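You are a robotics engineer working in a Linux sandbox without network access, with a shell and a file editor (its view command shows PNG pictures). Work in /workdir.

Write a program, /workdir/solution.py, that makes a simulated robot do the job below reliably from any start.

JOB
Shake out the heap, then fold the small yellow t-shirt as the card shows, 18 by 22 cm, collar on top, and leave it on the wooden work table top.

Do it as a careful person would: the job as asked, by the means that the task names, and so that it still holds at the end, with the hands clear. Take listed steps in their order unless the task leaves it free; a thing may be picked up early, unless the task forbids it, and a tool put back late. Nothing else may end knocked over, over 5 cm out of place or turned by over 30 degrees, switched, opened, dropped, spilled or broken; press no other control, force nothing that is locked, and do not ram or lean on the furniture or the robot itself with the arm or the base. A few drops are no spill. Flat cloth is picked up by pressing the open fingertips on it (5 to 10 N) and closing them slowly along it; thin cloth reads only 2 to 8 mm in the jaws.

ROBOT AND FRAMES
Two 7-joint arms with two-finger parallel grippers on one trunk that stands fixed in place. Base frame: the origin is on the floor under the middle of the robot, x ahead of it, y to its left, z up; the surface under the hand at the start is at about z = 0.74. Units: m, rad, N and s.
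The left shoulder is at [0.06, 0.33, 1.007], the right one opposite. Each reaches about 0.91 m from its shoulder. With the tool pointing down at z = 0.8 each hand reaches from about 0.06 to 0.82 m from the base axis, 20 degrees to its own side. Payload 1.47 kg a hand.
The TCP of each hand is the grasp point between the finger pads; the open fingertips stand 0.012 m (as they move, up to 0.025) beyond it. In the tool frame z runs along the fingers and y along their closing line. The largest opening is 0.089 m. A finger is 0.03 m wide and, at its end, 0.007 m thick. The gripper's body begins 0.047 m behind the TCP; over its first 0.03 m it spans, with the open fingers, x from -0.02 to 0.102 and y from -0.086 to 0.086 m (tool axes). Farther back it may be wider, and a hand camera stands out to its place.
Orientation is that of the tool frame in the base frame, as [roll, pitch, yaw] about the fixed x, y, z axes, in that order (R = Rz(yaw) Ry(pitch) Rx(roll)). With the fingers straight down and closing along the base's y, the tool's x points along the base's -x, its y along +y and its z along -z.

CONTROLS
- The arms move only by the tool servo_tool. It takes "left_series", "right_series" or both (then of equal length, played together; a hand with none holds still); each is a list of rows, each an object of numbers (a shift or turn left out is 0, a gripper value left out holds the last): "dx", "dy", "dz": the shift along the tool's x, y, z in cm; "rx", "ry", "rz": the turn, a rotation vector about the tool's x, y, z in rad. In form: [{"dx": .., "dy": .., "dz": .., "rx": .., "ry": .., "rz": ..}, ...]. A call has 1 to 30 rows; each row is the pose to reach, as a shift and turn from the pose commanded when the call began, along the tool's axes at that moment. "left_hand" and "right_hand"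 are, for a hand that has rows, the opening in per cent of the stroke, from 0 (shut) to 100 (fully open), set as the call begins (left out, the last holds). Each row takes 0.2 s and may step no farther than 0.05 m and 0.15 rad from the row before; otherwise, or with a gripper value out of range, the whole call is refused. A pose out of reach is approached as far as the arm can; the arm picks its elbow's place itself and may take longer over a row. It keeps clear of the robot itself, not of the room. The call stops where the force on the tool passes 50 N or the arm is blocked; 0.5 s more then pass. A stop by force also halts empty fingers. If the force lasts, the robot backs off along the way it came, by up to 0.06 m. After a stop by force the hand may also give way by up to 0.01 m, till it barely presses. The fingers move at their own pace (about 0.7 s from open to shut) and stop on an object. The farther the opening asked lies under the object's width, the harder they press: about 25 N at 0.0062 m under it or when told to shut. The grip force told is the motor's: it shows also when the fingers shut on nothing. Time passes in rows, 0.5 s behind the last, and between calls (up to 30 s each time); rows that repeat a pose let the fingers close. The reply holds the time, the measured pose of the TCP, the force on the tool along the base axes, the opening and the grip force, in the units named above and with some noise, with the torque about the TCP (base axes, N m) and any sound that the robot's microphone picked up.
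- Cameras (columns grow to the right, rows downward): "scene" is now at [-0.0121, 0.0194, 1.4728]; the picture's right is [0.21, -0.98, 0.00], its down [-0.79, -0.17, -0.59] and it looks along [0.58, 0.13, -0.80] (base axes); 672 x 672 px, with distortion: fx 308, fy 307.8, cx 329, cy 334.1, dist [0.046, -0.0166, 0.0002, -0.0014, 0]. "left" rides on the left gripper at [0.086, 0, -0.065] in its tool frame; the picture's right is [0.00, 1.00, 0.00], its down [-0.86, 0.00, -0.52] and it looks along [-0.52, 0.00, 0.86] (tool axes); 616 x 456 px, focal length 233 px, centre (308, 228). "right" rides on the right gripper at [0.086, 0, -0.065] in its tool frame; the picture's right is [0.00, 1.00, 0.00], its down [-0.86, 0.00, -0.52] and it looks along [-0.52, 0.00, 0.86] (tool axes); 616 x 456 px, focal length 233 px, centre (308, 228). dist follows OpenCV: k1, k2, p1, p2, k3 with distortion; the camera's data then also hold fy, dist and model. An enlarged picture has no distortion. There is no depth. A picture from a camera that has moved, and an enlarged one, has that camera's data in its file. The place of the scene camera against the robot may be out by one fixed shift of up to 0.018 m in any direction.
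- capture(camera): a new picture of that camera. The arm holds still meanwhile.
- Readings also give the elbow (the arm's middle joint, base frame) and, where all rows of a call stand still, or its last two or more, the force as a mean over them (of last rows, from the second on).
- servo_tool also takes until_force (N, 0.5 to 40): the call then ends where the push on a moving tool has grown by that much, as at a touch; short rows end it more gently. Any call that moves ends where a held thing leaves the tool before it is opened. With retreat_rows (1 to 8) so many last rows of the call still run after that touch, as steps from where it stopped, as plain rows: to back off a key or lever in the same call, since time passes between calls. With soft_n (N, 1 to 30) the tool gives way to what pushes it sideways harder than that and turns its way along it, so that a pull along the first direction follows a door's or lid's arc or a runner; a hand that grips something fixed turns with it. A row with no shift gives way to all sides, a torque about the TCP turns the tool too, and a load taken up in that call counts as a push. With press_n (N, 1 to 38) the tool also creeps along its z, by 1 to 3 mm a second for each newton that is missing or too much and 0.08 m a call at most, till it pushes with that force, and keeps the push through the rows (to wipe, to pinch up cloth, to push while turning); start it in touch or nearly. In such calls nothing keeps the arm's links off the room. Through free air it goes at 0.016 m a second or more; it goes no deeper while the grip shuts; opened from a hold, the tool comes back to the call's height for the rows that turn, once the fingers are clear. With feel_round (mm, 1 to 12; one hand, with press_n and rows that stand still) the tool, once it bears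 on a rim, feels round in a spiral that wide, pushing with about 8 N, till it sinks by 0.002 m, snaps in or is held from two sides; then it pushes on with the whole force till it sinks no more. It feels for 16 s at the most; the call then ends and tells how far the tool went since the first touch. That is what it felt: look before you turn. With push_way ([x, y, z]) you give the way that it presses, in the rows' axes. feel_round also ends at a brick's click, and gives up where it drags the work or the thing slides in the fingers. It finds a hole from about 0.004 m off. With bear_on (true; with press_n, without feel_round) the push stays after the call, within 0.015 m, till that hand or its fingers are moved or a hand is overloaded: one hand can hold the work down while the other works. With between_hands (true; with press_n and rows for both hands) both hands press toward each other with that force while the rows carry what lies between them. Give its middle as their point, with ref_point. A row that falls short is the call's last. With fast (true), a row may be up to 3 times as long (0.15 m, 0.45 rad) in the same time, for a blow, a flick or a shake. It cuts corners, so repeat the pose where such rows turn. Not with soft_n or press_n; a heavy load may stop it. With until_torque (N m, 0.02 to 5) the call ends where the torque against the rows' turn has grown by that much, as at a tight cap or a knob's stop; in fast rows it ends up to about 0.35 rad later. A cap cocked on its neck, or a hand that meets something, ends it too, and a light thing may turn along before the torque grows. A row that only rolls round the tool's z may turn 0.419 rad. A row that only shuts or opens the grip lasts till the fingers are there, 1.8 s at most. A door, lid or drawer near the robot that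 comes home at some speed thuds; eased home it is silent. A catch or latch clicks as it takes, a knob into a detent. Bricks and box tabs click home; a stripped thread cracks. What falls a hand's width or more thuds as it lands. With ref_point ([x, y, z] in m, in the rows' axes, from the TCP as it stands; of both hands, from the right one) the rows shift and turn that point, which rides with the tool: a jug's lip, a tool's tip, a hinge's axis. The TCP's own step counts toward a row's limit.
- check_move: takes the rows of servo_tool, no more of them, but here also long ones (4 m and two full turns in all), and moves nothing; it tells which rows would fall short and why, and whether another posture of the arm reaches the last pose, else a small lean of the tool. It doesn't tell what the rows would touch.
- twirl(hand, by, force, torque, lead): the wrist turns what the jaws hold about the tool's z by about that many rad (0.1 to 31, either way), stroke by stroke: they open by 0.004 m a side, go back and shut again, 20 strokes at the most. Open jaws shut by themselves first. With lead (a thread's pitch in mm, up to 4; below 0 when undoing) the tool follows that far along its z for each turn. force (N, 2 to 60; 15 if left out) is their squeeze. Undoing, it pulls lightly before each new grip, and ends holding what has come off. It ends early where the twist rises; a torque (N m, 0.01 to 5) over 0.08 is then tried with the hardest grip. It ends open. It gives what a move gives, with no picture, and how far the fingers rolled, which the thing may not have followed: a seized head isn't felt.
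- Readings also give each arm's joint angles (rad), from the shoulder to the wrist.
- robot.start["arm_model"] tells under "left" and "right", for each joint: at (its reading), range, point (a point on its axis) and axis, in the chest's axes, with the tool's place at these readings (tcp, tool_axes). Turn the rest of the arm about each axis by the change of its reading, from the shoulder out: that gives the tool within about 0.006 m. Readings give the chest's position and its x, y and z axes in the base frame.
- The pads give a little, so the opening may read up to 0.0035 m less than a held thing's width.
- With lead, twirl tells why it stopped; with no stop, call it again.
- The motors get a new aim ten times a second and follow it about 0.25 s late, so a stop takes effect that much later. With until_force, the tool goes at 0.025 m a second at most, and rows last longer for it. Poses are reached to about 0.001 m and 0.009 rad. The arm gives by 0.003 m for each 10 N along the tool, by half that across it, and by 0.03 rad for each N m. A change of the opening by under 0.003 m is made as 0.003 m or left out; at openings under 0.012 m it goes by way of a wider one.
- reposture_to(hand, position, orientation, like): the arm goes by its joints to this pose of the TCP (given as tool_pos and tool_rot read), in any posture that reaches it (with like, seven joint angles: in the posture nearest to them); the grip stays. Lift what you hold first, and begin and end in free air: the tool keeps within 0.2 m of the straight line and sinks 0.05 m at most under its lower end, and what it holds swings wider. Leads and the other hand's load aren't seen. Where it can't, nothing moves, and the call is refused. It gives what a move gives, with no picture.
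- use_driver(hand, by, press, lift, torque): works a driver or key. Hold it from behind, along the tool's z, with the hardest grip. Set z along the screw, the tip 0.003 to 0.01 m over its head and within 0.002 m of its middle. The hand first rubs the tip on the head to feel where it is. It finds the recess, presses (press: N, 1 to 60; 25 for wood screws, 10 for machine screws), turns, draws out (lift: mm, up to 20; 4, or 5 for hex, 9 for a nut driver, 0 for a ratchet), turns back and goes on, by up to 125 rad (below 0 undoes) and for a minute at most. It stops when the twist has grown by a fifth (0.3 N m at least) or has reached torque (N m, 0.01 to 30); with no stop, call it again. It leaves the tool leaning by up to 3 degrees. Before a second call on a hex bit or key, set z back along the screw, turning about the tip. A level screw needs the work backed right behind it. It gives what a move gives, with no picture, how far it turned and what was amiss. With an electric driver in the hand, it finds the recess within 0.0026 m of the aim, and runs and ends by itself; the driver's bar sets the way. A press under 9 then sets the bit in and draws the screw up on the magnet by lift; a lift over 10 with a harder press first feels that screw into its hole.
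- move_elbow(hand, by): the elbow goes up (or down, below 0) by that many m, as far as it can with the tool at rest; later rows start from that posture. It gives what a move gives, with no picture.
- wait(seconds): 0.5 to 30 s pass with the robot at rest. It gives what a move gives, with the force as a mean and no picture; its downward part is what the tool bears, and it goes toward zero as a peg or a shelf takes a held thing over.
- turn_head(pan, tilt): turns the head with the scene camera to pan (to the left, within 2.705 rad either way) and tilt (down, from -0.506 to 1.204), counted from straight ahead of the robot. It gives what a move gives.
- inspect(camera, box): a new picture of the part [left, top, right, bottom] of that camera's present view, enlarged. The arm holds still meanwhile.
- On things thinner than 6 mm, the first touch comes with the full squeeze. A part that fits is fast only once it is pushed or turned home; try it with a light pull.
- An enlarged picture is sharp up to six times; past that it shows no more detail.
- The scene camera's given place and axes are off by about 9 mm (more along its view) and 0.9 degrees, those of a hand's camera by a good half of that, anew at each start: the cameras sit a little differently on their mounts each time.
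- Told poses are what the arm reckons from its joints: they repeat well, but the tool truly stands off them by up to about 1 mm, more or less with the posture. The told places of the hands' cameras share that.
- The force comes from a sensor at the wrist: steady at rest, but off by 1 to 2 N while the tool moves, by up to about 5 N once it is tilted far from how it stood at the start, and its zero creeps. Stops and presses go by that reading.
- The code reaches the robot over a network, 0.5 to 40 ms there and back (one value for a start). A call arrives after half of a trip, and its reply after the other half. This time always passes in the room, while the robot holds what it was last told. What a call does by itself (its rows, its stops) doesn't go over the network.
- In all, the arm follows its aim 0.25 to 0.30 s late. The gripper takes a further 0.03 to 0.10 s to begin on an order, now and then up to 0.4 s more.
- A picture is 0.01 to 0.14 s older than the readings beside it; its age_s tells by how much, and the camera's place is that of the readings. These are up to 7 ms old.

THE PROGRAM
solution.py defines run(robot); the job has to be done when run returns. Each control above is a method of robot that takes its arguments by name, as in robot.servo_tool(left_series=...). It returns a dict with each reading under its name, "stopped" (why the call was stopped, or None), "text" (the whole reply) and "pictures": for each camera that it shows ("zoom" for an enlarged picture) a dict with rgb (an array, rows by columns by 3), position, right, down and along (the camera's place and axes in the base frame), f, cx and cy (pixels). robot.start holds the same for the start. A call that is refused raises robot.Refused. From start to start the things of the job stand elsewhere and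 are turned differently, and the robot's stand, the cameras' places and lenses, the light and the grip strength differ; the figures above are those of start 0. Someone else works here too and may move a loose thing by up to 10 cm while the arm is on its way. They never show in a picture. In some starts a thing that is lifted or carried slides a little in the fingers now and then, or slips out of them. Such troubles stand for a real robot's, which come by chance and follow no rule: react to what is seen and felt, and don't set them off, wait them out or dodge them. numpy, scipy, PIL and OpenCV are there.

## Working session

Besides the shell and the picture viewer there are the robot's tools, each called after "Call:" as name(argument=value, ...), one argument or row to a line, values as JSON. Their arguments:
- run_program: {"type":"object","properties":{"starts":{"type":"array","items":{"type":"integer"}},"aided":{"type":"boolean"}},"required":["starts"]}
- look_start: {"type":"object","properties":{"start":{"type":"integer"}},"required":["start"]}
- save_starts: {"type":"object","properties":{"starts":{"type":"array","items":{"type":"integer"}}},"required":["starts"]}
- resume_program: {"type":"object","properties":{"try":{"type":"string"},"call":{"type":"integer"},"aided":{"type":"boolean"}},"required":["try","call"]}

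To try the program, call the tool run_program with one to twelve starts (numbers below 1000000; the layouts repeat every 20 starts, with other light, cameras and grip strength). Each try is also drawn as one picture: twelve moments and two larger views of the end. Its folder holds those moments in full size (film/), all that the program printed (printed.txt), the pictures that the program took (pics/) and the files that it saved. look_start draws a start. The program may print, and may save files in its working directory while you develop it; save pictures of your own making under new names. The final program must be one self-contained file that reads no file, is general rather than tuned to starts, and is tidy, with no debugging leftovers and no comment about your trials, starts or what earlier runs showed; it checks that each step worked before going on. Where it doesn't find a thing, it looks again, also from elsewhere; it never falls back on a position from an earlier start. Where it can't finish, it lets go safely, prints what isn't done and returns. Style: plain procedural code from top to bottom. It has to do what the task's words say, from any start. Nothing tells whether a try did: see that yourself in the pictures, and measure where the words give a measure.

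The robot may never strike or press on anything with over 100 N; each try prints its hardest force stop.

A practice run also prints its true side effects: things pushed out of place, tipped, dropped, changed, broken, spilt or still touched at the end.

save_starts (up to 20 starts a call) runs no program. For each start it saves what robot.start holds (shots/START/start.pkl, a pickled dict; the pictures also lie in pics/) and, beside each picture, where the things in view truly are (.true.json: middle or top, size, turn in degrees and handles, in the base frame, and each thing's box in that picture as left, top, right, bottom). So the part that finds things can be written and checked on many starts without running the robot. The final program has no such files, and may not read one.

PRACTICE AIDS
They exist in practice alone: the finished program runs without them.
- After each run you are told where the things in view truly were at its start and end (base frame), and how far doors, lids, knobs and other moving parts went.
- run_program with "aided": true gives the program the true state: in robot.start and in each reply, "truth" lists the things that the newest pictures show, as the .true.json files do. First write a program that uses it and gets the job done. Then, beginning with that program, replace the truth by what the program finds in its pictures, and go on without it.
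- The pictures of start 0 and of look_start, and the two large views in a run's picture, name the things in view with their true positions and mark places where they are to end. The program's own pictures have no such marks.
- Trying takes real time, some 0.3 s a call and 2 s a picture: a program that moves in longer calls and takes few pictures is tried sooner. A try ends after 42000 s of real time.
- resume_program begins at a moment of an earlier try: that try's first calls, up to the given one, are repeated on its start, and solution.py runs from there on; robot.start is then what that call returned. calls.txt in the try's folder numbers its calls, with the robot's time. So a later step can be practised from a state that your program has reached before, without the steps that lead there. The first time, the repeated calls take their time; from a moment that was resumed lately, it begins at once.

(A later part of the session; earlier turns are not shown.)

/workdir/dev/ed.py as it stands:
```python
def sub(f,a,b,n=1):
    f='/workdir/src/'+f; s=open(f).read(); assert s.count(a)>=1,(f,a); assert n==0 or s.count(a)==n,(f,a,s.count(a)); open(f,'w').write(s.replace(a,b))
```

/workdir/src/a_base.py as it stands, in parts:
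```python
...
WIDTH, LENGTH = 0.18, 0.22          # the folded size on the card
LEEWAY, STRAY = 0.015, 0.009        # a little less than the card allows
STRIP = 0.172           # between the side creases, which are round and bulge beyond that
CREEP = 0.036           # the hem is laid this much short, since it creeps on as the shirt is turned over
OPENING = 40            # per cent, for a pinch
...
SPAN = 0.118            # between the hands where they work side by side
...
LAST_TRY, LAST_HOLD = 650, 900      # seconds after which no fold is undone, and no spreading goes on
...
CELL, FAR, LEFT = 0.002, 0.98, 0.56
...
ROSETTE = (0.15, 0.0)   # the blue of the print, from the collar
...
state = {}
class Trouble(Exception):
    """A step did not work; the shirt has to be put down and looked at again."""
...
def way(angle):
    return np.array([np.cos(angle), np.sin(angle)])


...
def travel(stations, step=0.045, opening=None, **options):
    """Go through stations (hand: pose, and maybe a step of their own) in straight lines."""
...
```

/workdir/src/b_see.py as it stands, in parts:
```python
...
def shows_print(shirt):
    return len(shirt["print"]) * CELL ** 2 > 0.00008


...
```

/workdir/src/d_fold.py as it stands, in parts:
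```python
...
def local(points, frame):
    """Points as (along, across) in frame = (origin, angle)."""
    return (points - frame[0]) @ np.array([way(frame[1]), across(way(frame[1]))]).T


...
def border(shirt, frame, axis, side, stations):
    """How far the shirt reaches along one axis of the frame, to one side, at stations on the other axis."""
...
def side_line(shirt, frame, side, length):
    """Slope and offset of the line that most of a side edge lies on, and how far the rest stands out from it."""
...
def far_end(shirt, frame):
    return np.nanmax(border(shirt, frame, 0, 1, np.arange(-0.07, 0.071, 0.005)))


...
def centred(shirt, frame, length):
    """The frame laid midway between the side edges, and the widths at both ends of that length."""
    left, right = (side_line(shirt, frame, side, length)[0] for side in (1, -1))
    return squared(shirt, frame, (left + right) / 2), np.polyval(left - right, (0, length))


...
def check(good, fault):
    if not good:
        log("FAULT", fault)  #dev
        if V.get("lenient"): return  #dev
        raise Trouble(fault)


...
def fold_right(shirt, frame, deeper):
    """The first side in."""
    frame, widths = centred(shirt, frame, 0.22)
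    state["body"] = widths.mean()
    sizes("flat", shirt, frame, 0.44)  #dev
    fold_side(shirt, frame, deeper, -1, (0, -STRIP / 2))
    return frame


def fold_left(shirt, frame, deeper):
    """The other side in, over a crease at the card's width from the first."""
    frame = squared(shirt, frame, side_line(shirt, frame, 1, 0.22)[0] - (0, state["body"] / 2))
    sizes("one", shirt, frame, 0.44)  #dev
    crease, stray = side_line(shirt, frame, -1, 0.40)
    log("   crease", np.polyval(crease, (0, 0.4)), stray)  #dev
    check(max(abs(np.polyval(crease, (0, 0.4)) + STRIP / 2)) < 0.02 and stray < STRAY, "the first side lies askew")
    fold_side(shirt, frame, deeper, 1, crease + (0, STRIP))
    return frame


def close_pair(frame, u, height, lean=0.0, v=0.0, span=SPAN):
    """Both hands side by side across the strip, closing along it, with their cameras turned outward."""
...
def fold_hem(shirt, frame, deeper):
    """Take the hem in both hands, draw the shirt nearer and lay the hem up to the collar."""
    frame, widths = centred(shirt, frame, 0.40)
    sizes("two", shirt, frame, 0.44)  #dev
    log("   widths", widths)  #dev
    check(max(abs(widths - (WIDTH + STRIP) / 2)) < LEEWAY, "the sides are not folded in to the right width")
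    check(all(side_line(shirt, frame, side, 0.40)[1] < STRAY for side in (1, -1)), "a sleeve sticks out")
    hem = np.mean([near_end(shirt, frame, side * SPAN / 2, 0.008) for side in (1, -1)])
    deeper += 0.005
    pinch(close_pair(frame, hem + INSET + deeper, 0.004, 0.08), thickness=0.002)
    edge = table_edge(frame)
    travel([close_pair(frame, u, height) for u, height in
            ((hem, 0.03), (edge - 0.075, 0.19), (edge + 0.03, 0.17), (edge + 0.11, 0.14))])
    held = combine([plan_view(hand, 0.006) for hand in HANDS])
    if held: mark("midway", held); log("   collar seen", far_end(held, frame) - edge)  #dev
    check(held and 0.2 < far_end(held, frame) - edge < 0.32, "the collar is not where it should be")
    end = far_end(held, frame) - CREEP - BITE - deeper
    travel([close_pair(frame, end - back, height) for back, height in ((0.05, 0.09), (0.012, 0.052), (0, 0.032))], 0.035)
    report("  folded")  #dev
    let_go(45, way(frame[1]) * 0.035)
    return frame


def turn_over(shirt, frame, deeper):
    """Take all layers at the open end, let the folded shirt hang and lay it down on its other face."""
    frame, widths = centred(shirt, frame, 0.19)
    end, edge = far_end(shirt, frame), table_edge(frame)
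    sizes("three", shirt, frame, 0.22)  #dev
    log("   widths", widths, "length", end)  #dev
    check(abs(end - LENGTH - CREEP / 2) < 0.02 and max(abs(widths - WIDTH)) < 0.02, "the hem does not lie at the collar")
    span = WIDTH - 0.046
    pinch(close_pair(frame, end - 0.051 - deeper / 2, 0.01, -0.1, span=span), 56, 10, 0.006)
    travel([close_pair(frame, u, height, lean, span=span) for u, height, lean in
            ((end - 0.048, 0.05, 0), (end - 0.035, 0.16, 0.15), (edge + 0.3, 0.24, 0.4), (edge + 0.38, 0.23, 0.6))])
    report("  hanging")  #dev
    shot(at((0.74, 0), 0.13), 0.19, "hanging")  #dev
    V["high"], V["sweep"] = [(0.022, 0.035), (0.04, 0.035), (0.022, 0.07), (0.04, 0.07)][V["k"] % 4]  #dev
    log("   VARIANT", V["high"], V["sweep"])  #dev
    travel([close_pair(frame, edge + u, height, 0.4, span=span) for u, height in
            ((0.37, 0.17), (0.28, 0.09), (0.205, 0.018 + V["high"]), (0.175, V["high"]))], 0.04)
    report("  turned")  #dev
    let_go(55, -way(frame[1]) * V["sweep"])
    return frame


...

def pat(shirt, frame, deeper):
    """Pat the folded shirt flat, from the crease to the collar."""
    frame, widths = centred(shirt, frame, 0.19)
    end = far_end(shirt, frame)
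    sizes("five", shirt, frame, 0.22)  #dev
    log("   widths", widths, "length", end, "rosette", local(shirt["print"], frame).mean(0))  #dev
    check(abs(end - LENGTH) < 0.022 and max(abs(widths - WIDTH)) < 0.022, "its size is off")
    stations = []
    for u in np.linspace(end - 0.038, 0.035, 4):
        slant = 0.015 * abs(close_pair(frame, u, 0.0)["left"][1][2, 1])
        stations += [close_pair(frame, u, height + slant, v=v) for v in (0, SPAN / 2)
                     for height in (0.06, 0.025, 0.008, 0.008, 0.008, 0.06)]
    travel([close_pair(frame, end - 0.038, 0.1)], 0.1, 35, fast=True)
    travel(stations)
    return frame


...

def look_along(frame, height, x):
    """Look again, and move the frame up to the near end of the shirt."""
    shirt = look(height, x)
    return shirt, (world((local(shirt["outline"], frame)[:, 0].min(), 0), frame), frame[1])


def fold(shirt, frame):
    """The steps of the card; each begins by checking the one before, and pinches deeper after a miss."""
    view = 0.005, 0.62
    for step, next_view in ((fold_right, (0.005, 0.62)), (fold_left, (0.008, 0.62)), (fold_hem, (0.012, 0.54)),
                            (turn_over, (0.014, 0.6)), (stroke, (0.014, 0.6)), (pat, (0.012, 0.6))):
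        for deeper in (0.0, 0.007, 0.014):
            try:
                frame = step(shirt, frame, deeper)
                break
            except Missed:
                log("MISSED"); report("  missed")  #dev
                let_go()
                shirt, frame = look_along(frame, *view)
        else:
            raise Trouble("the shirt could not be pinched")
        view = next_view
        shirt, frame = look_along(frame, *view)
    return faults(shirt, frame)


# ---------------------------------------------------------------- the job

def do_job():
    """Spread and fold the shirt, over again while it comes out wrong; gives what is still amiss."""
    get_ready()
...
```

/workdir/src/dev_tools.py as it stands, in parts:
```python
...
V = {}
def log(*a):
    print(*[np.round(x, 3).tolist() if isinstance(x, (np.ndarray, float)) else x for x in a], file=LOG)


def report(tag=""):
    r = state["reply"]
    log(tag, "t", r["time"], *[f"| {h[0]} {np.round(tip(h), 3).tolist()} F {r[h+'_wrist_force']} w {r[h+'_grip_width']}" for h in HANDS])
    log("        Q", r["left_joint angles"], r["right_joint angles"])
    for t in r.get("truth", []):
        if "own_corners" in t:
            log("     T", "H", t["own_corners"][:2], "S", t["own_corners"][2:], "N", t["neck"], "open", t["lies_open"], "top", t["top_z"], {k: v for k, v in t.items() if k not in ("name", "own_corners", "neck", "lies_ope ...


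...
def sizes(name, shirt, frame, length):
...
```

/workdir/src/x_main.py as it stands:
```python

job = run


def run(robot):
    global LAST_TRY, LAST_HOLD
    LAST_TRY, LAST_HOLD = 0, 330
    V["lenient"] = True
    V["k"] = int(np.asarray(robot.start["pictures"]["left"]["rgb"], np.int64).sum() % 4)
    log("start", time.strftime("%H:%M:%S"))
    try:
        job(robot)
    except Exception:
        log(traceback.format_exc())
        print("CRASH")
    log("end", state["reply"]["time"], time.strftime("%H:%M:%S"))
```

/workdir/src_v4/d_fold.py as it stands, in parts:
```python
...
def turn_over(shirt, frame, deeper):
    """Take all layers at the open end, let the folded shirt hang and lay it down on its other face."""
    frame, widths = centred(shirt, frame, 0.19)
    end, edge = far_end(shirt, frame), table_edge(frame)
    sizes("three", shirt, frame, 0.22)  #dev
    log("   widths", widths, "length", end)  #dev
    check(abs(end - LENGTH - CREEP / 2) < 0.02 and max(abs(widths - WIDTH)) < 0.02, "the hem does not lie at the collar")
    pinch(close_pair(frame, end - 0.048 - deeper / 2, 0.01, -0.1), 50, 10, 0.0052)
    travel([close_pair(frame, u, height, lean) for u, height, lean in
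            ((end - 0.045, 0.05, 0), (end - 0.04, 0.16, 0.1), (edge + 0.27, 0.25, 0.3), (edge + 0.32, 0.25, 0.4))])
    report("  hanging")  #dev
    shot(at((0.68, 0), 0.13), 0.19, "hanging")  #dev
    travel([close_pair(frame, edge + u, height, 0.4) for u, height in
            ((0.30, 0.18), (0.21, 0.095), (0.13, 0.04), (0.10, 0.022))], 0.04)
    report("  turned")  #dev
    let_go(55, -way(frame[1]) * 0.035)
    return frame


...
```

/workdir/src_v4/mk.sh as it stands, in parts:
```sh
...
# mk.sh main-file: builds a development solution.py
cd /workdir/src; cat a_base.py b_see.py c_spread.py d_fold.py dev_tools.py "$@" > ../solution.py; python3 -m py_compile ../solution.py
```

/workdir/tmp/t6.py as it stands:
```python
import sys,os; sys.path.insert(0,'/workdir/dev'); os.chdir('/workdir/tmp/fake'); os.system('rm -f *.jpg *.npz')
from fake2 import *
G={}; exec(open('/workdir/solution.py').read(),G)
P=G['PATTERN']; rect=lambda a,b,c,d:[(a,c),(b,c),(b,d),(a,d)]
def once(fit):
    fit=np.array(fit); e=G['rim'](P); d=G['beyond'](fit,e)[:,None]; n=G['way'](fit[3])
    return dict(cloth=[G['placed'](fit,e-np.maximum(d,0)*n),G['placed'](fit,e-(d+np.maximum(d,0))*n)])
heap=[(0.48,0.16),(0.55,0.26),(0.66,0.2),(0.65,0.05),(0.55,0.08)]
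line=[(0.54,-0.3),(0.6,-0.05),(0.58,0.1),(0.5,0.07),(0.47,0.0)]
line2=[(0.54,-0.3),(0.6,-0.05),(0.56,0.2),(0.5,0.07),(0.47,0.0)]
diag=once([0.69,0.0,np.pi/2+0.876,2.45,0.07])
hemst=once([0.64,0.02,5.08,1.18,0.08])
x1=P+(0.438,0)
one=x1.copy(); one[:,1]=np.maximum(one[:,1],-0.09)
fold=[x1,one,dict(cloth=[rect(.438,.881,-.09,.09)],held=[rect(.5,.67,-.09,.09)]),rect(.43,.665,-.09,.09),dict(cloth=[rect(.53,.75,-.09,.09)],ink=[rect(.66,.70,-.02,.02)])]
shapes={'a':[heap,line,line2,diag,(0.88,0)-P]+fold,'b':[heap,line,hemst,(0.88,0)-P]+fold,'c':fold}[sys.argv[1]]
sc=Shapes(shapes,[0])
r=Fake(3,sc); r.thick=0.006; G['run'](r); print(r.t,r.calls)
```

```bash
cd /workdir; cp -r src src_v5; cat > tmp/e1.py <<'EOF'
import sys; sys.path.insert(0,'/workdir/dev')
from ed import sub
sub('a_base.py','CREEP = 0.036 ','CREEP = 0.029 ')
sub('a_base.py','LEEWAY, STRAY = 0.015, 0.009        # a little less than the card allows','LEEWAY, STRAY = 0.017, 0.01         # what the card allows')
sub('a_base.py','STRIP = 0.172 ','STRIP = 0.170 ')
sub('d_fold.py','''    V["high"], V["sweep"] = [(0.022, 0.035), (0.04, 0.035), (0.022, 0.07), (0.04, 0.07)][V["k"] % 4]  #dev
    log("   VARIANT", V["high"], V["sweep"])  #dev
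''','')
sub('d_fold.py','(0.205, 0.018 + V["high"]), (0.175, V["high"]))','(0.205, 0.058), (0.175, 0.04))')
sub('d_fold.py','-way(frame[1]) * V["sweep"])','-way(frame[1]) * 0.035)')
sub('d_fold.py','(0, -STRIP / 2))\n','(0, -STRIP / 2 - 0.005))\n')
sub('d_fold.py','''    check(max(abs(np.polyval(crease, (0, 0.4)) + STRIP / 2)) < 0.02 and stray < STRAY, "the first side lies askew")''',
 '''    check(max(abs(np.polyval(crease, (0, 0.4)) + STRIP / 2)) < 0.028 and stray < 0.016, "the first side lies askew")''')
sub('d_fold.py','''    check(max(abs(widths - (WIDTH + STRIP) / 2)) < LEEWAY, "the sides are not folded in to the right width")
    check(all(side_line(shirt, frame, side, 0.40)[1] < STRAY for side in (1, -1)), "a sleeve sticks out")''',
 '''    check(max(abs(widths - (WIDTH + STRIP) / 2)) < 0.022, "the sides are not folded in to the right width")
    check(all(side_line(shirt, frame, side, 0.40)[1] < 0.016 for side in (1, -1)), "a sleeve sticks out")''')
sub('d_fold.py','''    check(abs(end - LENGTH - CREEP / 2) < 0.02 and max(abs(widths - WIDTH)) < 0.02, "the hem does not lie at the collar")''',
 '''    check(abs(end - LENGTH - 0.011) < 0.022 and max(abs(widths - WIDTH)) < 0.025, "the hem does not lie at the collar")''')
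s=open('/workdir/src/d_fold.py').read()
a=s.index('def pat('); b=s.index('def look_along')
s=s[:a]+'''def pat_old(shirt, frame):  #dev
    frame, widths = centred(shirt, frame, 0.19)  #dev
    end = far_end(shirt, frame)  #dev
    stations = []  #dev
    for u in np.linspace(end - 0.038, 0.035, 4):  #dev
        slant = 0.015 * abs(close_pair(frame, u, 0.0)["left"][1][2, 1])  #dev
        stations += [close_pair(frame, u, height + slant, v=v) for v in (0, SPAN / 2) for height in (0.06, 0.025, 0.008, 0.008, 0.008, 0.06)]  #dev
    travel([close_pair(frame, end - 0.038, 0.1)], 0.1, 35, fast=True)  #dev
    travel(stations)  #dev


def pat(shirt, frame, low=0.008):
    """Pat the folded shirt flat all over, from the crease to the collar."""
    frame, _ = centred(shirt, frame, 0.19)
    places = np.linspace(far_end(shirt, frame) - 0.02, 0.03, 5)
    stations = []
    for count, u in enumerate(places):
        slant = 0.015 * abs(close_pair(frame, u, 0.0)["left"][1][2, 1])
        stations += [close_pair(frame, u, height + slant, v=v * (-1) ** count, span=0.124)
                     for v in (-0.045, -0.015, 0.015, 0.045) for height in (0.052, 0.025, low, low, low, 0.052)]
    travel([close_pair(frame, places[0], 0.1)], 0.1, 16, fast=True)
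    travel(stations[:34]); report("  patting"); stations = stations[34:]  #dev
    travel(stations)


def faults(shirt, frame, margin=0.0):
    """What is amiss with the folded shirt, measured against the card with that margin to spare."""
    frame, widths = centred(shirt, frame, 0.19)
    size = np.sort(cv2.minAreaRect(shirt["outline"].astype(np.float32))[1]) + CELL
    stray = max(side_line(shirt, frame, side, 0.19)[1] for side in (1, -1))
    crease = border(shirt, frame, 0, 1, np.linspace(-0.07, 0.07, 8))
    rosette = local(shirt["print"], frame).mean(0) if shows_print(shirt) else np.zeros(2)
    sizes("end", shirt, frame, 0.22)  #dev
    log("   END size", size, "widths", widths, "stray", stray, "skew", np.ptp(crease), "rosette", rosette, "top", [t["top_z"] for t in state["reply"].get("truth", []) if "own_corners" in t])  #dev
    print("The folded shirt measures %.1f by %.1f cm." % tuple(size * 100))
    return [fault for good, fault in (
        (max(abs(size - (WIDTH, LENGTH))) < LEEWAY - margin, "its size is off"),
        (max(stray, np.ptp(widths) / 2.5, (np.nanmax(crease) - np.nanmin(crease)) / 2) < STRAY, "its edges stray"),
        (all(abs(rosette - ROSETTE) < (0.032, 0.025)), "its collar side does not lie smoothly on top")) if not good]


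'''+s[b:]
open('/workdir/src/d_fold.py','w').write(s)
sub('d_fold.py','''(stroke, (0.014, 0.6)), (pat, (0.012, 0.6))):''','''(stroke, (0.014, 0.6))):''')
sub('d_fold.py','''        shirt, frame = look_along(frame, *view)
    return faults(shirt, frame)
''','''        shirt, frame = look_along(frame, *view)
        if V.get("redo") == step.__name__ and state["reply"]["time"] < V["redo_by"]: V["redo"] = None; log("FORCED"); raise Trouble("forced")  #dev
    amiss = faults(shirt, frame, 0.003)
    if amiss and state["reply"]["time"] < LAST_TRY:
        return amiss
    pat_old(shirt, frame) if V["k"] // 2 else pat(shirt, frame)  #dev
    shirt, frame = look_along(frame, 0.012, 0.6); faults(shirt, frame); log("VARIANT", V["k"])  #dev
    pat(shirt, frame, 0.008 if V["k"] // 2 else 0.005)  #dev
    if False:  #dev
        pat(shirt, frame)
    return faults(*look_along(frame, 0.012, 0.6))
''')
sub('d_fold.py','''        if V.get("lenient"): return  #dev''','''        if state["reply"]["time"] > LAST_TRY: return  #dev''')
sub('dev_tools.py','"top_z", "corners", "centre", "box")','"top_z", "centre", "box")')
sub('x_main.py','''    LAST_TRY, LAST_HOLD = 0, 330
    V["lenient"] = True
    V["k"] = int(np.asarray(robot.start["pictures"]["left"]["rgb"], np.int64).sum() % 4)
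    log("start", time.strftime("%H:%M:%S"))''','''    LAST_TRY, LAST_HOLD = 340, 600
    k = int(np.asarray(robot.start["pictures"]["left"]["rgb"], np.int64).sum() % 24)
    V["k"], V["redo_by"] = k % 4, 270
    V["redo"] = [None, "stroke", "fold_left", "stroke", None, "fold_hem"][k // 4]
    log("start", time.strftime("%H:%M:%S"), V)''')
EOF
python3 tmp/e1.py && src/mk.sh x_main.py && for v in a b c; do python3 tmp/t6.py $v | grep -v "near\|gap" | head; grep "Traceback\|RESULT\|END\|FAULT\|FORCED\|start\|TROUBLE" tmp/fake/log.txt | head -20; done
```

```text
Putting the shirt down again: the shoulders are not where they were laid
Putting the shirt down again: the shoulders are not where they were laid
Beginning again: forced
Not done: the shirt could not be spread flat
617.6000000000006 371
start 23:17:03 {'k': 0, 'redo_by': 270, 'redo': 'fold_left'}
TROUBLE the shoulders are not where they were laid
TROUBLE the shoulders are not where they were laid
FORCED
RESULT ['forced']
Putting the shirt down again: the shoulders are not where they were laid
Beginning again: forced
Not done: the shirt could not be spread flat
618.0000000000006 375
start 23:17:15 {'k': 0, 'redo_by': 270, 'redo': 'fold_left'}
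TROUBLE the shoulders are not where they were laid
FORCED
RESULT ['forced']
Beginning again: forced
Not done: the shirt could not be spread flat
618.7000000000004 360
start 23:17:25 {'k': 0, 'redo_by': 270, 'redo': 'fold_left'}
FORCED
RESULT ['forced']
```

```bash
cd /workdir; sed -i "s|G={}; exec(open('/workdir/solution.py').read(),G)|G={}; exec(open('/workdir/solution.py').read().replace('[k // 4]','[0]').replace('k % 4, 270','%s, 270'%(sys.argv[2:] or [0])[0]),G)|" tmp/t6.py; for v in "c 0" "c 2" "b 1"; do python3 tmp/t6.py $v | grep -v "near\|gap" | head; grep "Traceback\|RESULT\|END\|FAULT\|FORCED\|start\|TROUBLE\|patting" tmp/fake/log.txt | head -20; done; tail -32 tmp/fake/log.txt | cut -c1-160
```

```text
The folded shirt measures 17.4 by 21.8 cm.
The folded shirt measures 17.6 by 22.0 cm.
The folded shirt measures 17.6 by 22.0 cm.
The shirt is folded.
144.0 73
start 23:18:03 {'k': 0, 'redo_by': 270, 'redo': None}
   END size [0.174, 0.218] widths [0.173, 0.172] stray 0.002 skew 0.0 rosette [0.147, 0.0] top []
  patting t 85.1 | l [0.687, 0.076, 0.75] F [0, 0, 0.0] w 0.01424 | r [0.687, -0.048, 0.75] F [0, 0, 0.0] w 0.01424
   END size [0.176, 0.22] widths [0.176, 0.175] stray 0.001 skew 0.001 rosette [0.149, -0.0] top []
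  patting t 117.1 | l [0.686, 0.077, 0.747] F [0, 0, 0.0] w 0.01424 | r [0.687, -0.047, 0.747] F [0, 0, 0.0] w 0.01424
   END size [0.176, 0.22] widths [0.176, 0.174] stray 0.002 skew 0.001 rosette [0.149, -0.0] top []
RESULT []
The folded shirt measures 17.4 by 21.8 cm.
The folded shirt measures 17.6 by 22.0 cm.
The folded shirt measures 17.6 by 22.0 cm.
The shirt is folded.
126.70000000000003 70
start 23:18:06 {'k': 2, 'redo_by': 270, 'redo': None}
   END size [0.174, 0.218] widths [0.173, 0.172] stray 0.002 skew 0.0 rosette [0.147, 0.0] top []
   END size [0.176, 0.22] widths [0.176, 0.174] stray 0.002 skew 0.001 rosette [0.149, -0.0] top []
  patting t 103.3 | l [0.686, 0.077, 0.75] F [0, 0, 0.0] w 0.01424 | r [0.687, -0.047, 0.75] F [0, 0, 0.0] w 0.01424
   END size [0.176, 0.22] widths [0.176, 0.175] stray 0.001 skew 0.001 rosette [0.149, -0.0] top []
RESULT []
Putting the shirt down again: the shoulders are not where they were laid
The folded shirt measures 17.4 by 21.8 cm.
The folded shirt measures 17.6 by 22.0 cm.
The folded shirt measures 17.6 by 22.0 cm.
The shirt is folded.
238.69999999999993 142
start 23:18:09 {'k': 1, 'redo_by': 270, 'redo': None}
TROUBLE the shoulders are not where they were laid
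   END size [0.174, 0.218] widths [0.173, 0.172] stray 0.002 skew 0.0 rosette [0.147, 0.0] top []
  patting t 179.8 | l [0.687, 0.076, 0.75] F [0, 0, 0.0] w 0.01424 | r [0.687, -0.048, 0.75] F [0, 0, 0.0] w 0.01424
   END size [0.176, 0.22] widths [0.176, 0.175] stray 0.001 skew 0.001 rosette [0.149, -0.0] top []
  patting t 211.8 | l [0.686, 0.077, 0.747] F [0, 0, 0.0] w 0.01424 | r [0.687, -0.047, 0.747] F [0, 0, 0.0] w 0.01424
   END size [0.176, 0.22] widths [0.176, 0.175] stray 0.001 skew 0.001 rosette [0.149, -0.0] top []
RESULT []
      servo 1 rows 0.7 s 0 real   
look t 200.9 | l [0.6, 0.15, 1.102] F [0, 0, 0.0] w 0.089 | r [0.6, -0.15, 1.102] F [0, 0, 0.0] w 0.089
        Q [np.float64(0.3343799299651376), np.float64(0.04278901249616818), np.float64(0.037473554678127415), np.float64(1.6412379039211669), np.float64(-0.1310
## end frame [0.529, -0.001] 0.005
   L [0.088, 0.088, 0.088, 0.088, 0.088, 0.088, 0.088, 0.087, 0.087, 0.087, 0.087]
   R [-0.088, -0.088, -0.088, -0.088, -0.088, -0.088, -0.086, -0.087, -0.089, -0.087, -0.089]
   near [-0.0, -0.0, -0.0, -0.0, -0.0, 0.0, 0.0, 0.0, 0.0]
   far [0.22, 0.22, 0.22, 0.22, 0.22, 0.22, 0.22, 0.22, 0.22]
   END size [0.176, 0.22] widths [0.176, 0.175] stray 0.001 skew 0.001 rosette [0.149, -0.0] top []
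VARIANT 1
      servo 6 rows 1.7 s 0 real   GAP 0.138
      servo 30 rows 6.5 s 0 real   GAP 0.141
      servo 11 rows 2.7 s 0 real   GAP 0.141
  patting t 211.8 | l [0.686, 0.077, 0.747] F [0, 0, 0.0] w 0.01424 | r [0.687, -0.047, 0.747] F [0, 0, 0.0] w 0.01424
        Q [np.float64(0.3204700625759705), np.float64(0.9131395200327495), np.float64(0.0512713156084344), np.float64(1.2611250831266587), np.float64(0.06619639
      servo 30 rows 6.5 s 0 real   GAP 0.144
      servo 30 rows 6.5 s 0 real   GAP 0.144
      servo 30 rows 6.5 s 0 real   GAP 0.144
      servo 11 rows 2.7 s 0 real   GAP 0.144
      servo 6 rows 1.7 s 0 real   
      servo 1 rows 0.7 s 0 real   
look t 236.4 | l [0.6, 0.15, 1.102] F [0, 0, 0.0] w 0.089 | r [0.6, -0.15, 1.102] F [0, 0, 0.0] w 0.089
        Q [np.float64(0.33481967134307733), np.float64(0.04275907437431035), np.float64(0.03704830170659042), np.float64(1.64129137932875), np.float64(-0.131074
## end frame [0.529, -0.001] 0.005
   L [0.088, 0.088, 0.088, 0.088, 0.088, 0.088, 0.088, 0.087, 0.087, 0.087, 0.087]
   R [-0.088, -0.088, -0.088, -0.088, -0.088, -0.088, -0.086, -0.087, -0.089, -0.087, -0.089]
   near [-0.0, -0.0, -0.0, -0.0, -0.0, 0.0, 0.0, 0.0, 0.0]
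   far [0.22, 0.22, 0.22, 0.22, 0.22, 0.22, 0.22, 0.22, 0.22]
   END size [0.176, 0.22] widths [0.176, 0.175] stray 0.001 skew 0.001 rosette [0.149, -0.0] top []
RESULT []
      servo 9 rows 2.3 s 0 real   
end 238.7 23:18:13
```

Call:
run_program(
  starts=[56,57,58,59,60,61,62,63,64,65,66,67],
  aided=true,
)

```text
start 56: the program ran to its end; ended at 393 s after 227 calls; force stops 0; side effects: none; picture: runs/023_start56/film.png
truly, at the start (base frame, m): wooden work table top top [0.805, -0.105, 0.74], turned -90.0 degrees; small yellow t-shirt middle [0.591, 0.158, 0.774], its own corners (two of the hem, then the upper outer ends) [[0.522, 0.158, 0.742], [0.579, 0.158, 0.741], [0.62, 0.064, 0.741], [0.532, 0.24, 0.745]], the middle of its top edge [0.682, 0.153, 0.741], 20% lying open
truly, at the end (base frame, m): wooden work table top top [0.805, -0.105, 0.74], turned -90.0 degrees; small yellow t-shirt middle [0.625, -0.003, 0.75], its own corners (two of the hem, then the upper outer ends) [[0.531, -0.038, 0.749], [0.516, 0.005, 0.75], [0.608, -0.076, 0.749], [0.615, 0.034, 0.76]], the middle of its top edge [0.527, -0.007, 0.748], 26% lying open; lid middle [0.6, 0.61, 1.01], turned 90.0 degrees; water bottle middle [0.6, 0.61, 0.906], turned 90.0 degrees; fish oil capsule middle [0.32, 0.613, 0.81], turned 2.0 degrees; fish oil capsule middle [0.32, 0.633, 0.81], turned 2.0 degrees; pill dish middle [0.32, 0.63, 0.81], turned 0.0 degrees; fish oil capsule middle [0.32, 0.653, 0.81], turned 2.0 degrees; evening pill organizer tuesday lid middle [0.396, 0.775, 0.826], turned to -0.0 degrees (shut 0.0, open 110.0); evening pill organizer monday lid middle [0.431, 0.775, 0.826], turned to -0.0 degrees (shut 0.0, open 110.0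)
truly, parts that move: evening pill organizer tuesday lid turns from 0 (shut) to 110 (open) degrees: -0 at the start, -0 to -0 on the way, -0 at the end; evening pill organizer monday lid turns from 0 (shut) to 110 (open) degrees: -0 at the start, -0 to -0 on the way, -0 at the end
The folded shirt measures 18.3 by 20.9 cm.
The folded shirt measures 18.6 by 21.8 cm.
The folded shirt measures 18.8 by 22.0 cm.
The shirt is folded.

start 57: the program ran to its end; ended at 559 s after 311 calls; force stops 0; side effects: none; picture: runs/023_start57/film.png
truly, at the start (base frame, m): wooden work table top top [0.805, -0.105, 0.74], turned -90.0 degrees; small yellow t-shirt middle [0.579, 0.152, 0.774], its own corners (two of the hem, then the upper outer ends) [[0.648, 0.152, 0.742], [0.591, 0.152, 0.741], [0.55, 0.246, 0.741], [0.638, 0.07, 0.745]], the middle of its top edge [0.488, 0.157, 0.741], 21% lying open
truly, at the end (base frame, m): wooden work table top top [0.805, -0.105, 0.74], turned -90.0 degrees; small yellow t-shirt middle [0.631, -0.024, 0.75], its own corners (two of the hem, then the upper outer ends) [[0.516, -0.055, 0.753], [0.527, -0.015, 0.75], [0.611, -0.093, 0.749], [0.614, 0.023, 0.753]], the middle of its top edge [0.533, -0.011, 0.752], 26% lying open; water bottle middle [0.6, 0.61, 0.906], turned 90.0 degrees; fish oil capsule middle [0.32, 0.613, 0.81], turned 2.0 degrees; fish oil capsule middle [0.32, 0.633, 0.81], turned 2.0 degrees; pill dish middle [0.32, 0.63, 0.81], turned 0.0 degrees; fish oil capsule middle [0.32, 0.653, 0.81], turned 2.0 degrees
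Beginning again: forced
The folded shirt measures 18.2 by 21.2 cm.
The folded shirt measures 18.2 by 21.8 cm.
The folded shirt measures 18.5 by 21.8 cm.
The shirt is folded.

start 58: the program ran to its end; ended at 572 s after 338 calls; force stops 0; side effects: none; picture: runs/023_start58/film.png
truly, at the start (base frame, m): wooden work table top top [0.805, -0.105, 0.74], turned -90.0 degrees; small yellow t-shirt middle [0.591, 0.158, 0.774], its own corners (two of the hem, then the upper outer ends) [[0.522, 0.158, 0.742], [0.579, 0.158, 0.741], [0.62, 0.064, 0.741], [0.532, 0.24, 0.745]], the middle of its top edge [0.682, 0.153, 0.741], 20% lying open
truly, at the end (base frame, m): wooden work table top top [0.805, -0.105, 0.74], turned -90.0 degrees; small yellow t-shirt middle [0.621, 0.016, 0.75], its own corners (two of the hem, then the upper outer ends) [[0.527, -0.043, 0.749], [0.524, 0.026, 0.75], [0.577, -0.035, 0.749], [0.621, 0.072, 0.753]], the middle of its top edge [0.511, 0.019, 0.746], 28% lying open; lid middle [0.6, 0.61, 1.01], turned 90.0 degrees; water bottle middle [0.6, 0.61, 0.906], turned 90.0 degrees; fish oil capsule middle [0.32, 0.613, 0.81], turned 2.0 degrees; fish oil capsule middle [0.32, 0.633, 0.81], turned 2.0 degrees; pill dish middle [0.32, 0.63, 0.81], turned 0.0 degrees; fish oil capsule middle [0.32, 0.653, 0.81], turned 2.0 degrees
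truly, parts that move: evening pill organizer tuesday lid turns from 0 (shut) to 110 (open) degrees: -0 at the start, -0 to -0 on the way, -0 at the end; evening pill organizer monday lid turns from 0 (shut) to 110 (open) degrees: -0 at the start, -0 to -0 on the way, -0 at the end
Beginning again: forced
The folded shirt measures 20.6 by 21.4 cm.
The folded shirt measures 20.4 by 21.6 cm.
The folded shirt measures 20.2 by 22.4 cm.
Not done: its size is off; its edges stray

start 59: the program ran to its end; ended at 531 s after 315 calls; force stops 0; side effects: none; picture: runs/023_start59/film.png
truly, at the start (base frame, m): wooden work table top top [0.805, -0.105, 0.74], turned -90.0 degrees; small yellow t-shirt middle [0.591, 0.158, 0.774], its own corners (two of the hem, then the upper outer ends) [[0.522, 0.158, 0.742], [0.579, 0.158, 0.741], [0.62, 0.064, 0.741], [0.532, 0.24, 0.745]], the middle of its top edge [0.682, 0.153, 0.741], 20% lying open
truly, at the end (base frame, m): wooden work table top top [0.805, -0.105, 0.74], turned -90.0 degrees; small yellow t-shirt middle [0.631, -0.013, 0.751], its own corners (two of the hem, then the upper outer ends) [[0.522, -0.043, 0.749], [0.556, -0.008, 0.752], [0.594, -0.079, 0.751], [0.618, 0.046, 0.753]], the middle of its top edge [0.527, -0.036, 0.752], 25% lying open; lid middle [0.6, 0.61, 1.01], turned 90.0 degrees; water bottle middle [0.6, 0.61, 0.906], turned 90.0 degrees; fish oil capsule middle [0.32, 0.613, 0.81], turned 2.0 degrees; fish oil capsule middle [0.32, 0.633, 0.81], turned 2.0 degrees; pill dish middle [0.32, 0.63, 0.81], turned 0.0 degrees; fish oil capsule middle [0.32, 0.653, 0.81], turned 2.0 degrees; evening pill organizer monday lid middle [0.431, 0.775, 0.826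], turned to -0.0 degrees (shut 0.0, open 110.0)
truly, parts that move: evening pill organizer monday lid turns from 0 (shut) to 110 (open) degrees: -0 at the start, -0 to -0 on the way, -0 at the end
The folded shirt measures 17.8 by 20.7 cm.
Beginning again: its edges stray
The folded shirt measures 17.4 by 21.1 cm.
The folded shirt measures 17.6 by 21.6 cm.
The folded shirt measures 17.7 by 21.5 cm.
The shirt is folded.

start 60: the program ran to its end; ended at 535 s after 305 calls; force stops 0; side effects: none; picture: runs/023_start60/film.png
truly, at the start (base frame, m): wooden work table top top [0.805, -0.105, 0.74], turned -90.0 degrees; small yellow t-shirt middle [0.579, 0.152, 0.774], its own corners (two of the hem, then the upper outer ends) [[0.648, 0.152, 0.742], [0.591, 0.152, 0.741], [0.55, 0.246, 0.741], [0.638, 0.07, 0.745]], the middle of its top edge [0.488, 0.157, 0.741], 21% lying open
truly, at the end (base frame, m): wooden work table top top [0.805, -0.105, 0.74], turned -90.0 degrees; small yellow t-shirt middle [0.635, -0.017, 0.75], its own corners (two of the hem, then the upper outer ends) [[0.533, -0.044, 0.75], [0.534, -0.007, 0.749], [0.626, -0.061, 0.749], [0.631, 0.028, 0.758]], the middle of its top edge [0.536, -0.033, 0.749], 27% lying open; water bottle middle [0.6, 0.61, 0.906], turned 90.0 degrees; fish oil capsule middle [0.32, 0.613, 0.81], turned 2.0 degrees; fish oil capsule middle [0.32, 0.633, 0.81], turned 2.0 degrees; pill dish middle [0.32, 0.63, 0.81], turned 0.0 degrees; fish oil capsule middle [0.32, 0.653, 0.81], turned 2.0 degrees
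Beginning again: forced
The folded shirt measures 18.8 by 21.1 cm.
The folded shirt measures 18.8 by 21.9 cm.
The folded shirt measures 18.9 by 21.8 cm.
The shirt is folded.

start 61: the program ran to its end; ended at 514 s after 314 calls; force stops 0; side effects: none; picture: runs/023_start61/film.png
truly, at the start (base frame, m): wooden work table top top [0.805, -0.105, 0.74], turned -90.0 degrees; small yellow t-shirt middle [0.591, 0.158, 0.774], its own corners (two of the hem, then the upper outer ends) [[0.522, 0.158, 0.742], [0.579, 0.158, 0.741], [0.62, 0.064, 0.741], [0.532, 0.24, 0.745]], the middle of its top edge [0.682, 0.153, 0.741], 20% lying open
truly, at the end (base frame, m): wooden work table top top [0.805, -0.105, 0.74], turned -90.0 degrees; small yellow t-shirt middle [0.618, -0.004, 0.753], its own corners (two of the hem, then the upper outer ends) [[0.518, -0.005, 0.752], [0.499, 0.018, 0.747], [0.58, -0.059, 0.749], [0.601, 0.043, 0.752]], the middle of its top edge [0.518, 0.018, 0.754], 23% lying open; water bottle middle [0.6, 0.61, 0.906], turned 90.0 degrees; fish oil capsule middle [0.32, 0.613, 0.81], turned 2.0 degrees; fish oil capsule middle [0.32, 0.633, 0.81], turned 2.0 degrees; pill dish middle [0.32, 0.63, 0.81], turned 0.0 degrees; fish oil capsule middle [0.32, 0.653, 0.81], turned 2.0 degrees; evening pill organizer tuesday lid middle [0.396, 0.775, 0.826], turned to -0.0 degrees (shut 0.0, open 110.0)
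truly, parts that move: evening pill organizer tuesday lid turns from 0 (shut) to 110 (open) degrees: -0 at the start, -0 to -0 on the way, -0 at the end; evening pill organizer monday lid turns from 0 (shut) to 110 (open) degrees: -0 at the start, -0 to -0 on the way, -0 at the end
Beginning again: forced
The folded shirt measures 18.7 by 21.2 cm.
The folded shirt measures 18.6 by 22.1 cm.
The folded shirt measures 18.1 by 21.3 cm.
The shirt is folded.

start 62: the program ran to its end; ended at 581 s after 341 calls; force stops 0; side effects: none; picture: runs/023_start62/film.png
truly, at the start (base frame, m): wooden work table top top [0.805, -0.105, 0.74], turned -90.0 degrees; small yellow t-shirt middle [0.591, 0.158, 0.774], its own corners (two of the hem, then the upper outer ends) [[0.522, 0.158, 0.742], [0.579, 0.158, 0.741], [0.62, 0.064, 0.741], [0.532, 0.24, 0.745]], the middle of its top edge [0.682, 0.153, 0.741], 20% lying open; lid middle [0.6, 0.61, 1.01], turned 90.0 degrees; water bottle middle [0.6, 0.61, 0.906], turned 90.0 degrees
truly, at the end (base frame, m): wooden work table top top [0.805, -0.105, 0.74], turned -90.0 degrees; small yellow t-shirt middle [0.623, -0.017, 0.75], its own corners (two of the hem, then the upper outer ends) [[0.514, -0.04, 0.752], [0.524, 0.004, 0.75], [0.594, -0.08, 0.749], [0.611, 0.027, 0.753]], the middle of its top edge [0.518, -0.028, 0.75], 26% lying open; lid middle [0.6, 0.61, 1.01], turned 90.0 degrees; water bottle middle [0.6, 0.61, 0.906], turned 90.0 degrees; fish oil capsule middle [0.32, 0.613, 0.81], turned 2.0 degrees; fish oil capsule middle [0.32, 0.633, 0.81], turned 2.0 degrees; pill dish middle [0.32, 0.63, 0.81], turned 0.0 degrees; fish oil capsule middle [0.32, 0.653, 0.81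], turned 2.0 degrees; evening pill organizer tuesday lid middle [0.396, 0.775, 0.826], turned to -0.0 degrees (shut 0.0, open 110.0)
truly, parts that move: evening pill organizer tuesday lid turns from 0 (shut) to 110 (open) degrees: -0 at the start, -0 to -0 on the way, -0 at the end; evening pill organizer monday lid turns from 0 (shut) to 110 (open) degrees: -0 at the start, -0 to -0 on the way, -0 at the end; evening pill organizer wednesday lid turns from 0 (shut) to 110 (open) degrees: -0 at the start, -0 to -0 on the way, -0 at the end
Beginning again: forced
The folded shirt measures 17.6 by 21.2 cm.
The folded shirt measures 18.0 by 21.6 cm.
The folded shirt measures 18.5 by 22.0 cm.
The shirt is folded.

start 63: the program ran to its end; ended at 605 s after 356 calls; force stops 0; side effects: none; picture: runs/023_start63/film.png
truly, at the start (base frame, m): wooden work table top top [0.805, -0.105, 0.74], turned -90.0 degrees; small yellow t-shirt middle [0.579, 0.152, 0.774], its own corners (two of the hem, then the upper outer ends) [[0.648, 0.152, 0.742], [0.591, 0.152, 0.741], [0.55, 0.246, 0.741], [0.638, 0.07, 0.745]], the middle of its top edge [0.488, 0.157, 0.741], 21% lying open
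truly, at the end (base frame, m): wooden work table top top [0.805, -0.105, 0.74], turned -90.0 degrees; small yellow t-shirt middle [0.626, -0.013, 0.75], its own corners (two of the hem, then the upper outer ends) [[0.515, -0.032, 0.751], [0.515, 0.011, 0.75], [0.601, -0.086, 0.748], [0.606, 0.036, 0.753]], the middle of its top edge [0.53, -0.042, 0.75], 27% lying open; lid middle [0.6, 0.61, 1.01], turned 90.0 degrees; water bottle middle [0.6, 0.61, 0.906], turned 90.0 degrees; fish oil capsule middle [0.32, 0.613, 0.81], turned 2.0 degrees; fish oil capsule middle [0.32, 0.633, 0.81], turned 2.0 degrees; pill dish middle [0.32, 0.63, 0.81], turned 0.0 degrees; fish oil capsule middle [0.32, 0.653, 0.81], turned 2.0 degrees; evening pill organizer tuesday lid middle [0.396, 0.775, 0.826], turned to -0.0 degrees (shut 0.0, open 110.0)
truly, parts that move: evening pill organizer tuesday lid turns from 0 (shut) to 110 (open) degrees: -0 at the start, -0 to -0 on the way, -0 at the end
Beginning again: forced
The folded shirt measures 18.8 by 21.2 cm.
The folded shirt measures 19.2 by 21.7 cm.
The folded shirt measures 19.4 by 21.8 cm.
The shirt is folded.

start 64: the program ran to its end; ended at 482 s after 272 calls; force stops 0; side effects: none; picture: runs/023_start64/film.png
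truly, at the start (base frame, m): wooden work table top top [0.805, -0.105, 0.74], turned -90.0 degrees; small yellow t-shirt middle [0.579, 0.152, 0.774], its own corners (two of the hem, then the upper outer ends) [[0.648, 0.152, 0.742], [0.591, 0.152, 0.741], [0.55, 0.246, 0.741], [0.638, 0.07, 0.745]], the middle of its top edge [0.488, 0.157, 0.741], 21% lying open; lid middle [0.6, 0.61, 1.01], turned 90.0 degrees; water bottle middle [0.6, 0.61, 0.906], turned 90.0 degrees
truly, at the end (base frame, m): wooden work table top top [0.805, -0.105, 0.74], turned -90.0 degrees; small yellow t-shirt middle [0.636, 0.008, 0.751], its own corners (two of the hem, then the upper outer ends) [[0.53, 0.001, 0.747], [0.549, 0.024, 0.75], [0.603, -0.068, 0.748], [0.639, -0.007, 0.756]], the middle of its top edge [0.535, 0.009, 0.752], 26% lying open; lid middle [0.6, 0.61, 1.01], turned 90.0 degrees; water bottle middle [0.6, 0.61, 0.906], turned 90.0 degrees; fish oil capsule middle [0.32, 0.613, 0.81], turned 2.0 degrees; fish oil capsule middle [0.32, 0.633, 0.81], turned 2.0 degrees; pill dish middle [0.32, 0.63, 0.81], turned 0.0 degrees; fish oil capsule middle [0.32, 0.653, 0.81], turned 2.0 degrees; evening pill organizer monday lid middle [0.431, 0.775, 0.826], turned to -0.0 degrees (shut 0.0, open 110.0)
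truly, parts that move: evening pill organizer monday lid turns from 0 (shut) to 110 (open) degrees: -0 at the start, -0 to -0 on the way, -0 at the end
Beginning again: forced
The folded shirt measures 17.9 by 21.4 cm.
The folded shirt measures 18.3 by 22.2 cm.
The folded shirt measures 18.8 by 22.2 cm.
The shirt is folded.

start 65: the program ran to its end; ended at 433 s after 238 calls; force stops 0; side effects: none; picture: runs/023_start65/film.png
truly, at the start (base frame, m): wooden work table top top [0.805, -0.105, 0.74], turned -90.0 degrees; small yellow t-shirt middle [0.591, 0.158, 0.774], its own corners (two of the hem, then the upper outer ends) [[0.522, 0.158, 0.742], [0.579, 0.158, 0.741], [0.62, 0.064, 0.741], [0.532, 0.24, 0.745]], the middle of its top edge [0.682, 0.153, 0.741], 20% lying open
truly, at the end (base frame, m): wooden work table top top [0.805, -0.105, 0.74], turned -90.0 degrees; small yellow t-shirt middle [0.638, -0.016, 0.751], its own corners (two of the hem, then the upper outer ends) [[0.545, -0.015, 0.745], [0.562, 0.003, 0.748], [0.625, -0.067, 0.75], [0.621, 0.004, 0.754]], the middle of its top edge [0.522, -0.022, 0.743], 27% lying open; lid middle [0.6, 0.61, 1.01], turned 90.0 degrees; water bottle middle [0.6, 0.61, 0.906], turned 90.0 degrees; fish oil capsule middle [0.32, 0.613, 0.81], turned 2.0 degrees; fish oil capsule middle [0.32, 0.633, 0.81], turned 2.0 degrees; pill dish middle [0.32, 0.63, 0.81], turned 0.0 degrees; fish oil capsule middle [0.32, 0.653, 0.81], turned 2.0 degrees; evening pill organizer tuesday lid middle [0.396, 0.775, 0.826], turned to -0.0 degrees (shut 0.0, open 110.0)
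truly, parts that move: evening pill organizer tuesday lid turns from 0 (shut) to 110 (open) degrees: -0 at the start, -0 to -0 on the way, -0 at the end; evening pill organizer monday lid turns from 0 (shut) to 110 (open) degrees: -0 at the start, -0 to -0 on the way, -0 at the end
The folded shirt measures 17.9 by 21.5 cm.
The folded shirt measures 18.0 by 22.4 cm.
The folded shirt measures 18.1 by 22.5 cm.
The shirt is folded.

start 66: the program ran to its end; ended at 661 s after 364 calls; force stops 0; side effects: none; picture: runs/023_start66/film.png
truly, at the start (base frame, m): wooden work table top top [0.805, -0.105, 0.74], turned -90.0 degrees; small yellow t-shirt middle [0.591, 0.158, 0.774], its own corners (two of the hem, then the upper outer ends) [[0.522, 0.158, 0.742], [0.579, 0.158, 0.741], [0.62, 0.064, 0.741], [0.532, 0.24, 0.745]], the middle of its top edge [0.682, 0.153, 0.741], 20% lying open; water bottle middle [0.6, 0.61, 0.906], turned 90.0 degrees
truly, at the end (base frame, m): wooden work table top top [0.805, -0.105, 0.74], turned -90.0 degrees; small yellow t-shirt middle [0.624, -0.018, 0.752], its own corners (two of the hem, then the upper outer ends) [[0.519, -0.051, 0.751], [0.532, -0.008, 0.749], [0.611, 0.001, 0.746], [0.581, -0.071, 0.749]], the middle of its top edge [0.524, -0.019, 0.747], 25% lying open; water bottle middle [0.6, 0.61, 0.906], turned 90.0 degrees; fish oil capsule middle [0.32, 0.613, 0.81], turned 2.0 degrees; fish oil capsule middle [0.32, 0.633, 0.81], turned 2.0 degrees; pill dish middle [0.32, 0.63, 0.81], turned 0.0 degrees; fish oil capsule middle [0.32, 0.653, 0.81], turned 2.0 degrees
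The folded shirt measures 18.4 by 20.6 cm.
Beginning again: its size is off
The folded shirt measures 17.7 by 20.0 cm.
The folded shirt measures 17.3 by 20.5 cm.
The folded shirt measures 17.7 by 20.7 cm.
The shirt is folded.

start 67: the program ran to its end; ended at 626 s after 349 calls; force stops 0; side effects: none; picture: runs/023_start67/film.png
truly, at the start (base frame, m): wooden work table top top [0.805, -0.105, 0.74], turned -90.0 degrees; small yellow t-shirt middle [0.579, 0.152, 0.774], its own corners (two of the hem, then the upper outer ends) [[0.648, 0.152, 0.742], [0.591, 0.152, 0.741], [0.55, 0.246, 0.741], [0.638, 0.07, 0.745]], the middle of its top edge [0.488, 0.157, 0.741], 21% lying open
truly, at the end (base frame, m): wooden work table top top [0.805, -0.105, 0.74], turned -90.0 degrees; small yellow t-shirt middle [0.641, 0.018, 0.751], its own corners (two of the hem, then the upper outer ends) [[0.538, 0.001, 0.75], [0.543, 0.032, 0.751], [0.613, -0.056, 0.749], [0.634, 0.025, 0.752]], the middle of its top edge [0.541, 0.014, 0.748], 25% lying open; lid middle [0.6, 0.61, 1.01], turned 90.0 degrees; water bottle middle [0.6, 0.61, 0.906], turned 90.0 degrees; fish oil capsule middle [0.32, 0.613, 0.81], turned 2.0 degrees; fish oil capsule middle [0.32, 0.633, 0.81], turned 2.0 degrees; pill dish middle [0.32, 0.63, 0.81], turned 0.0 degrees; fish oil capsule middle [0.32, 0.653, 0.81], turned 2.0 degrees; evening pill organizer tuesday lid middle [0.396, 0.775, 0.826], turned to -0.0 degrees (shut 0.0, open 110.0); evening pill organizer monday lid middle [0.431, 0.775, 0.826], turned to -0.0 degrees (shut 0.0, open 110.0); evening pill organizer wednesday lid middle [0.36, 0.775, 0.826], turned to -0.0 degrees (shut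 0.0, open 110.0)
truly, parts that move: evening pill organizer tuesday lid turns from 0 (shut) to 110 (open) degrees: -0 at the start, -0 to -0 on the way, -0 at the end; evening pill organizer monday lid turns from 0 (shut) to 110 (open) degrees: -0 at the start, -0 to -0 on the way, -0 at the end; evening pill organizer wednesday lid turns from 0 (shut) to 110 (open) degrees: -0 at the start, -0 to -0 on the way, -0 at the end
Beginning again: forced
The folded shirt measures 17.4 by 21.0 cm.
The folded shirt measures 17.7 by 21.6 cm.
The folded shirt measures 17.9 by 21.7 cm.
The shirt is folded.
```

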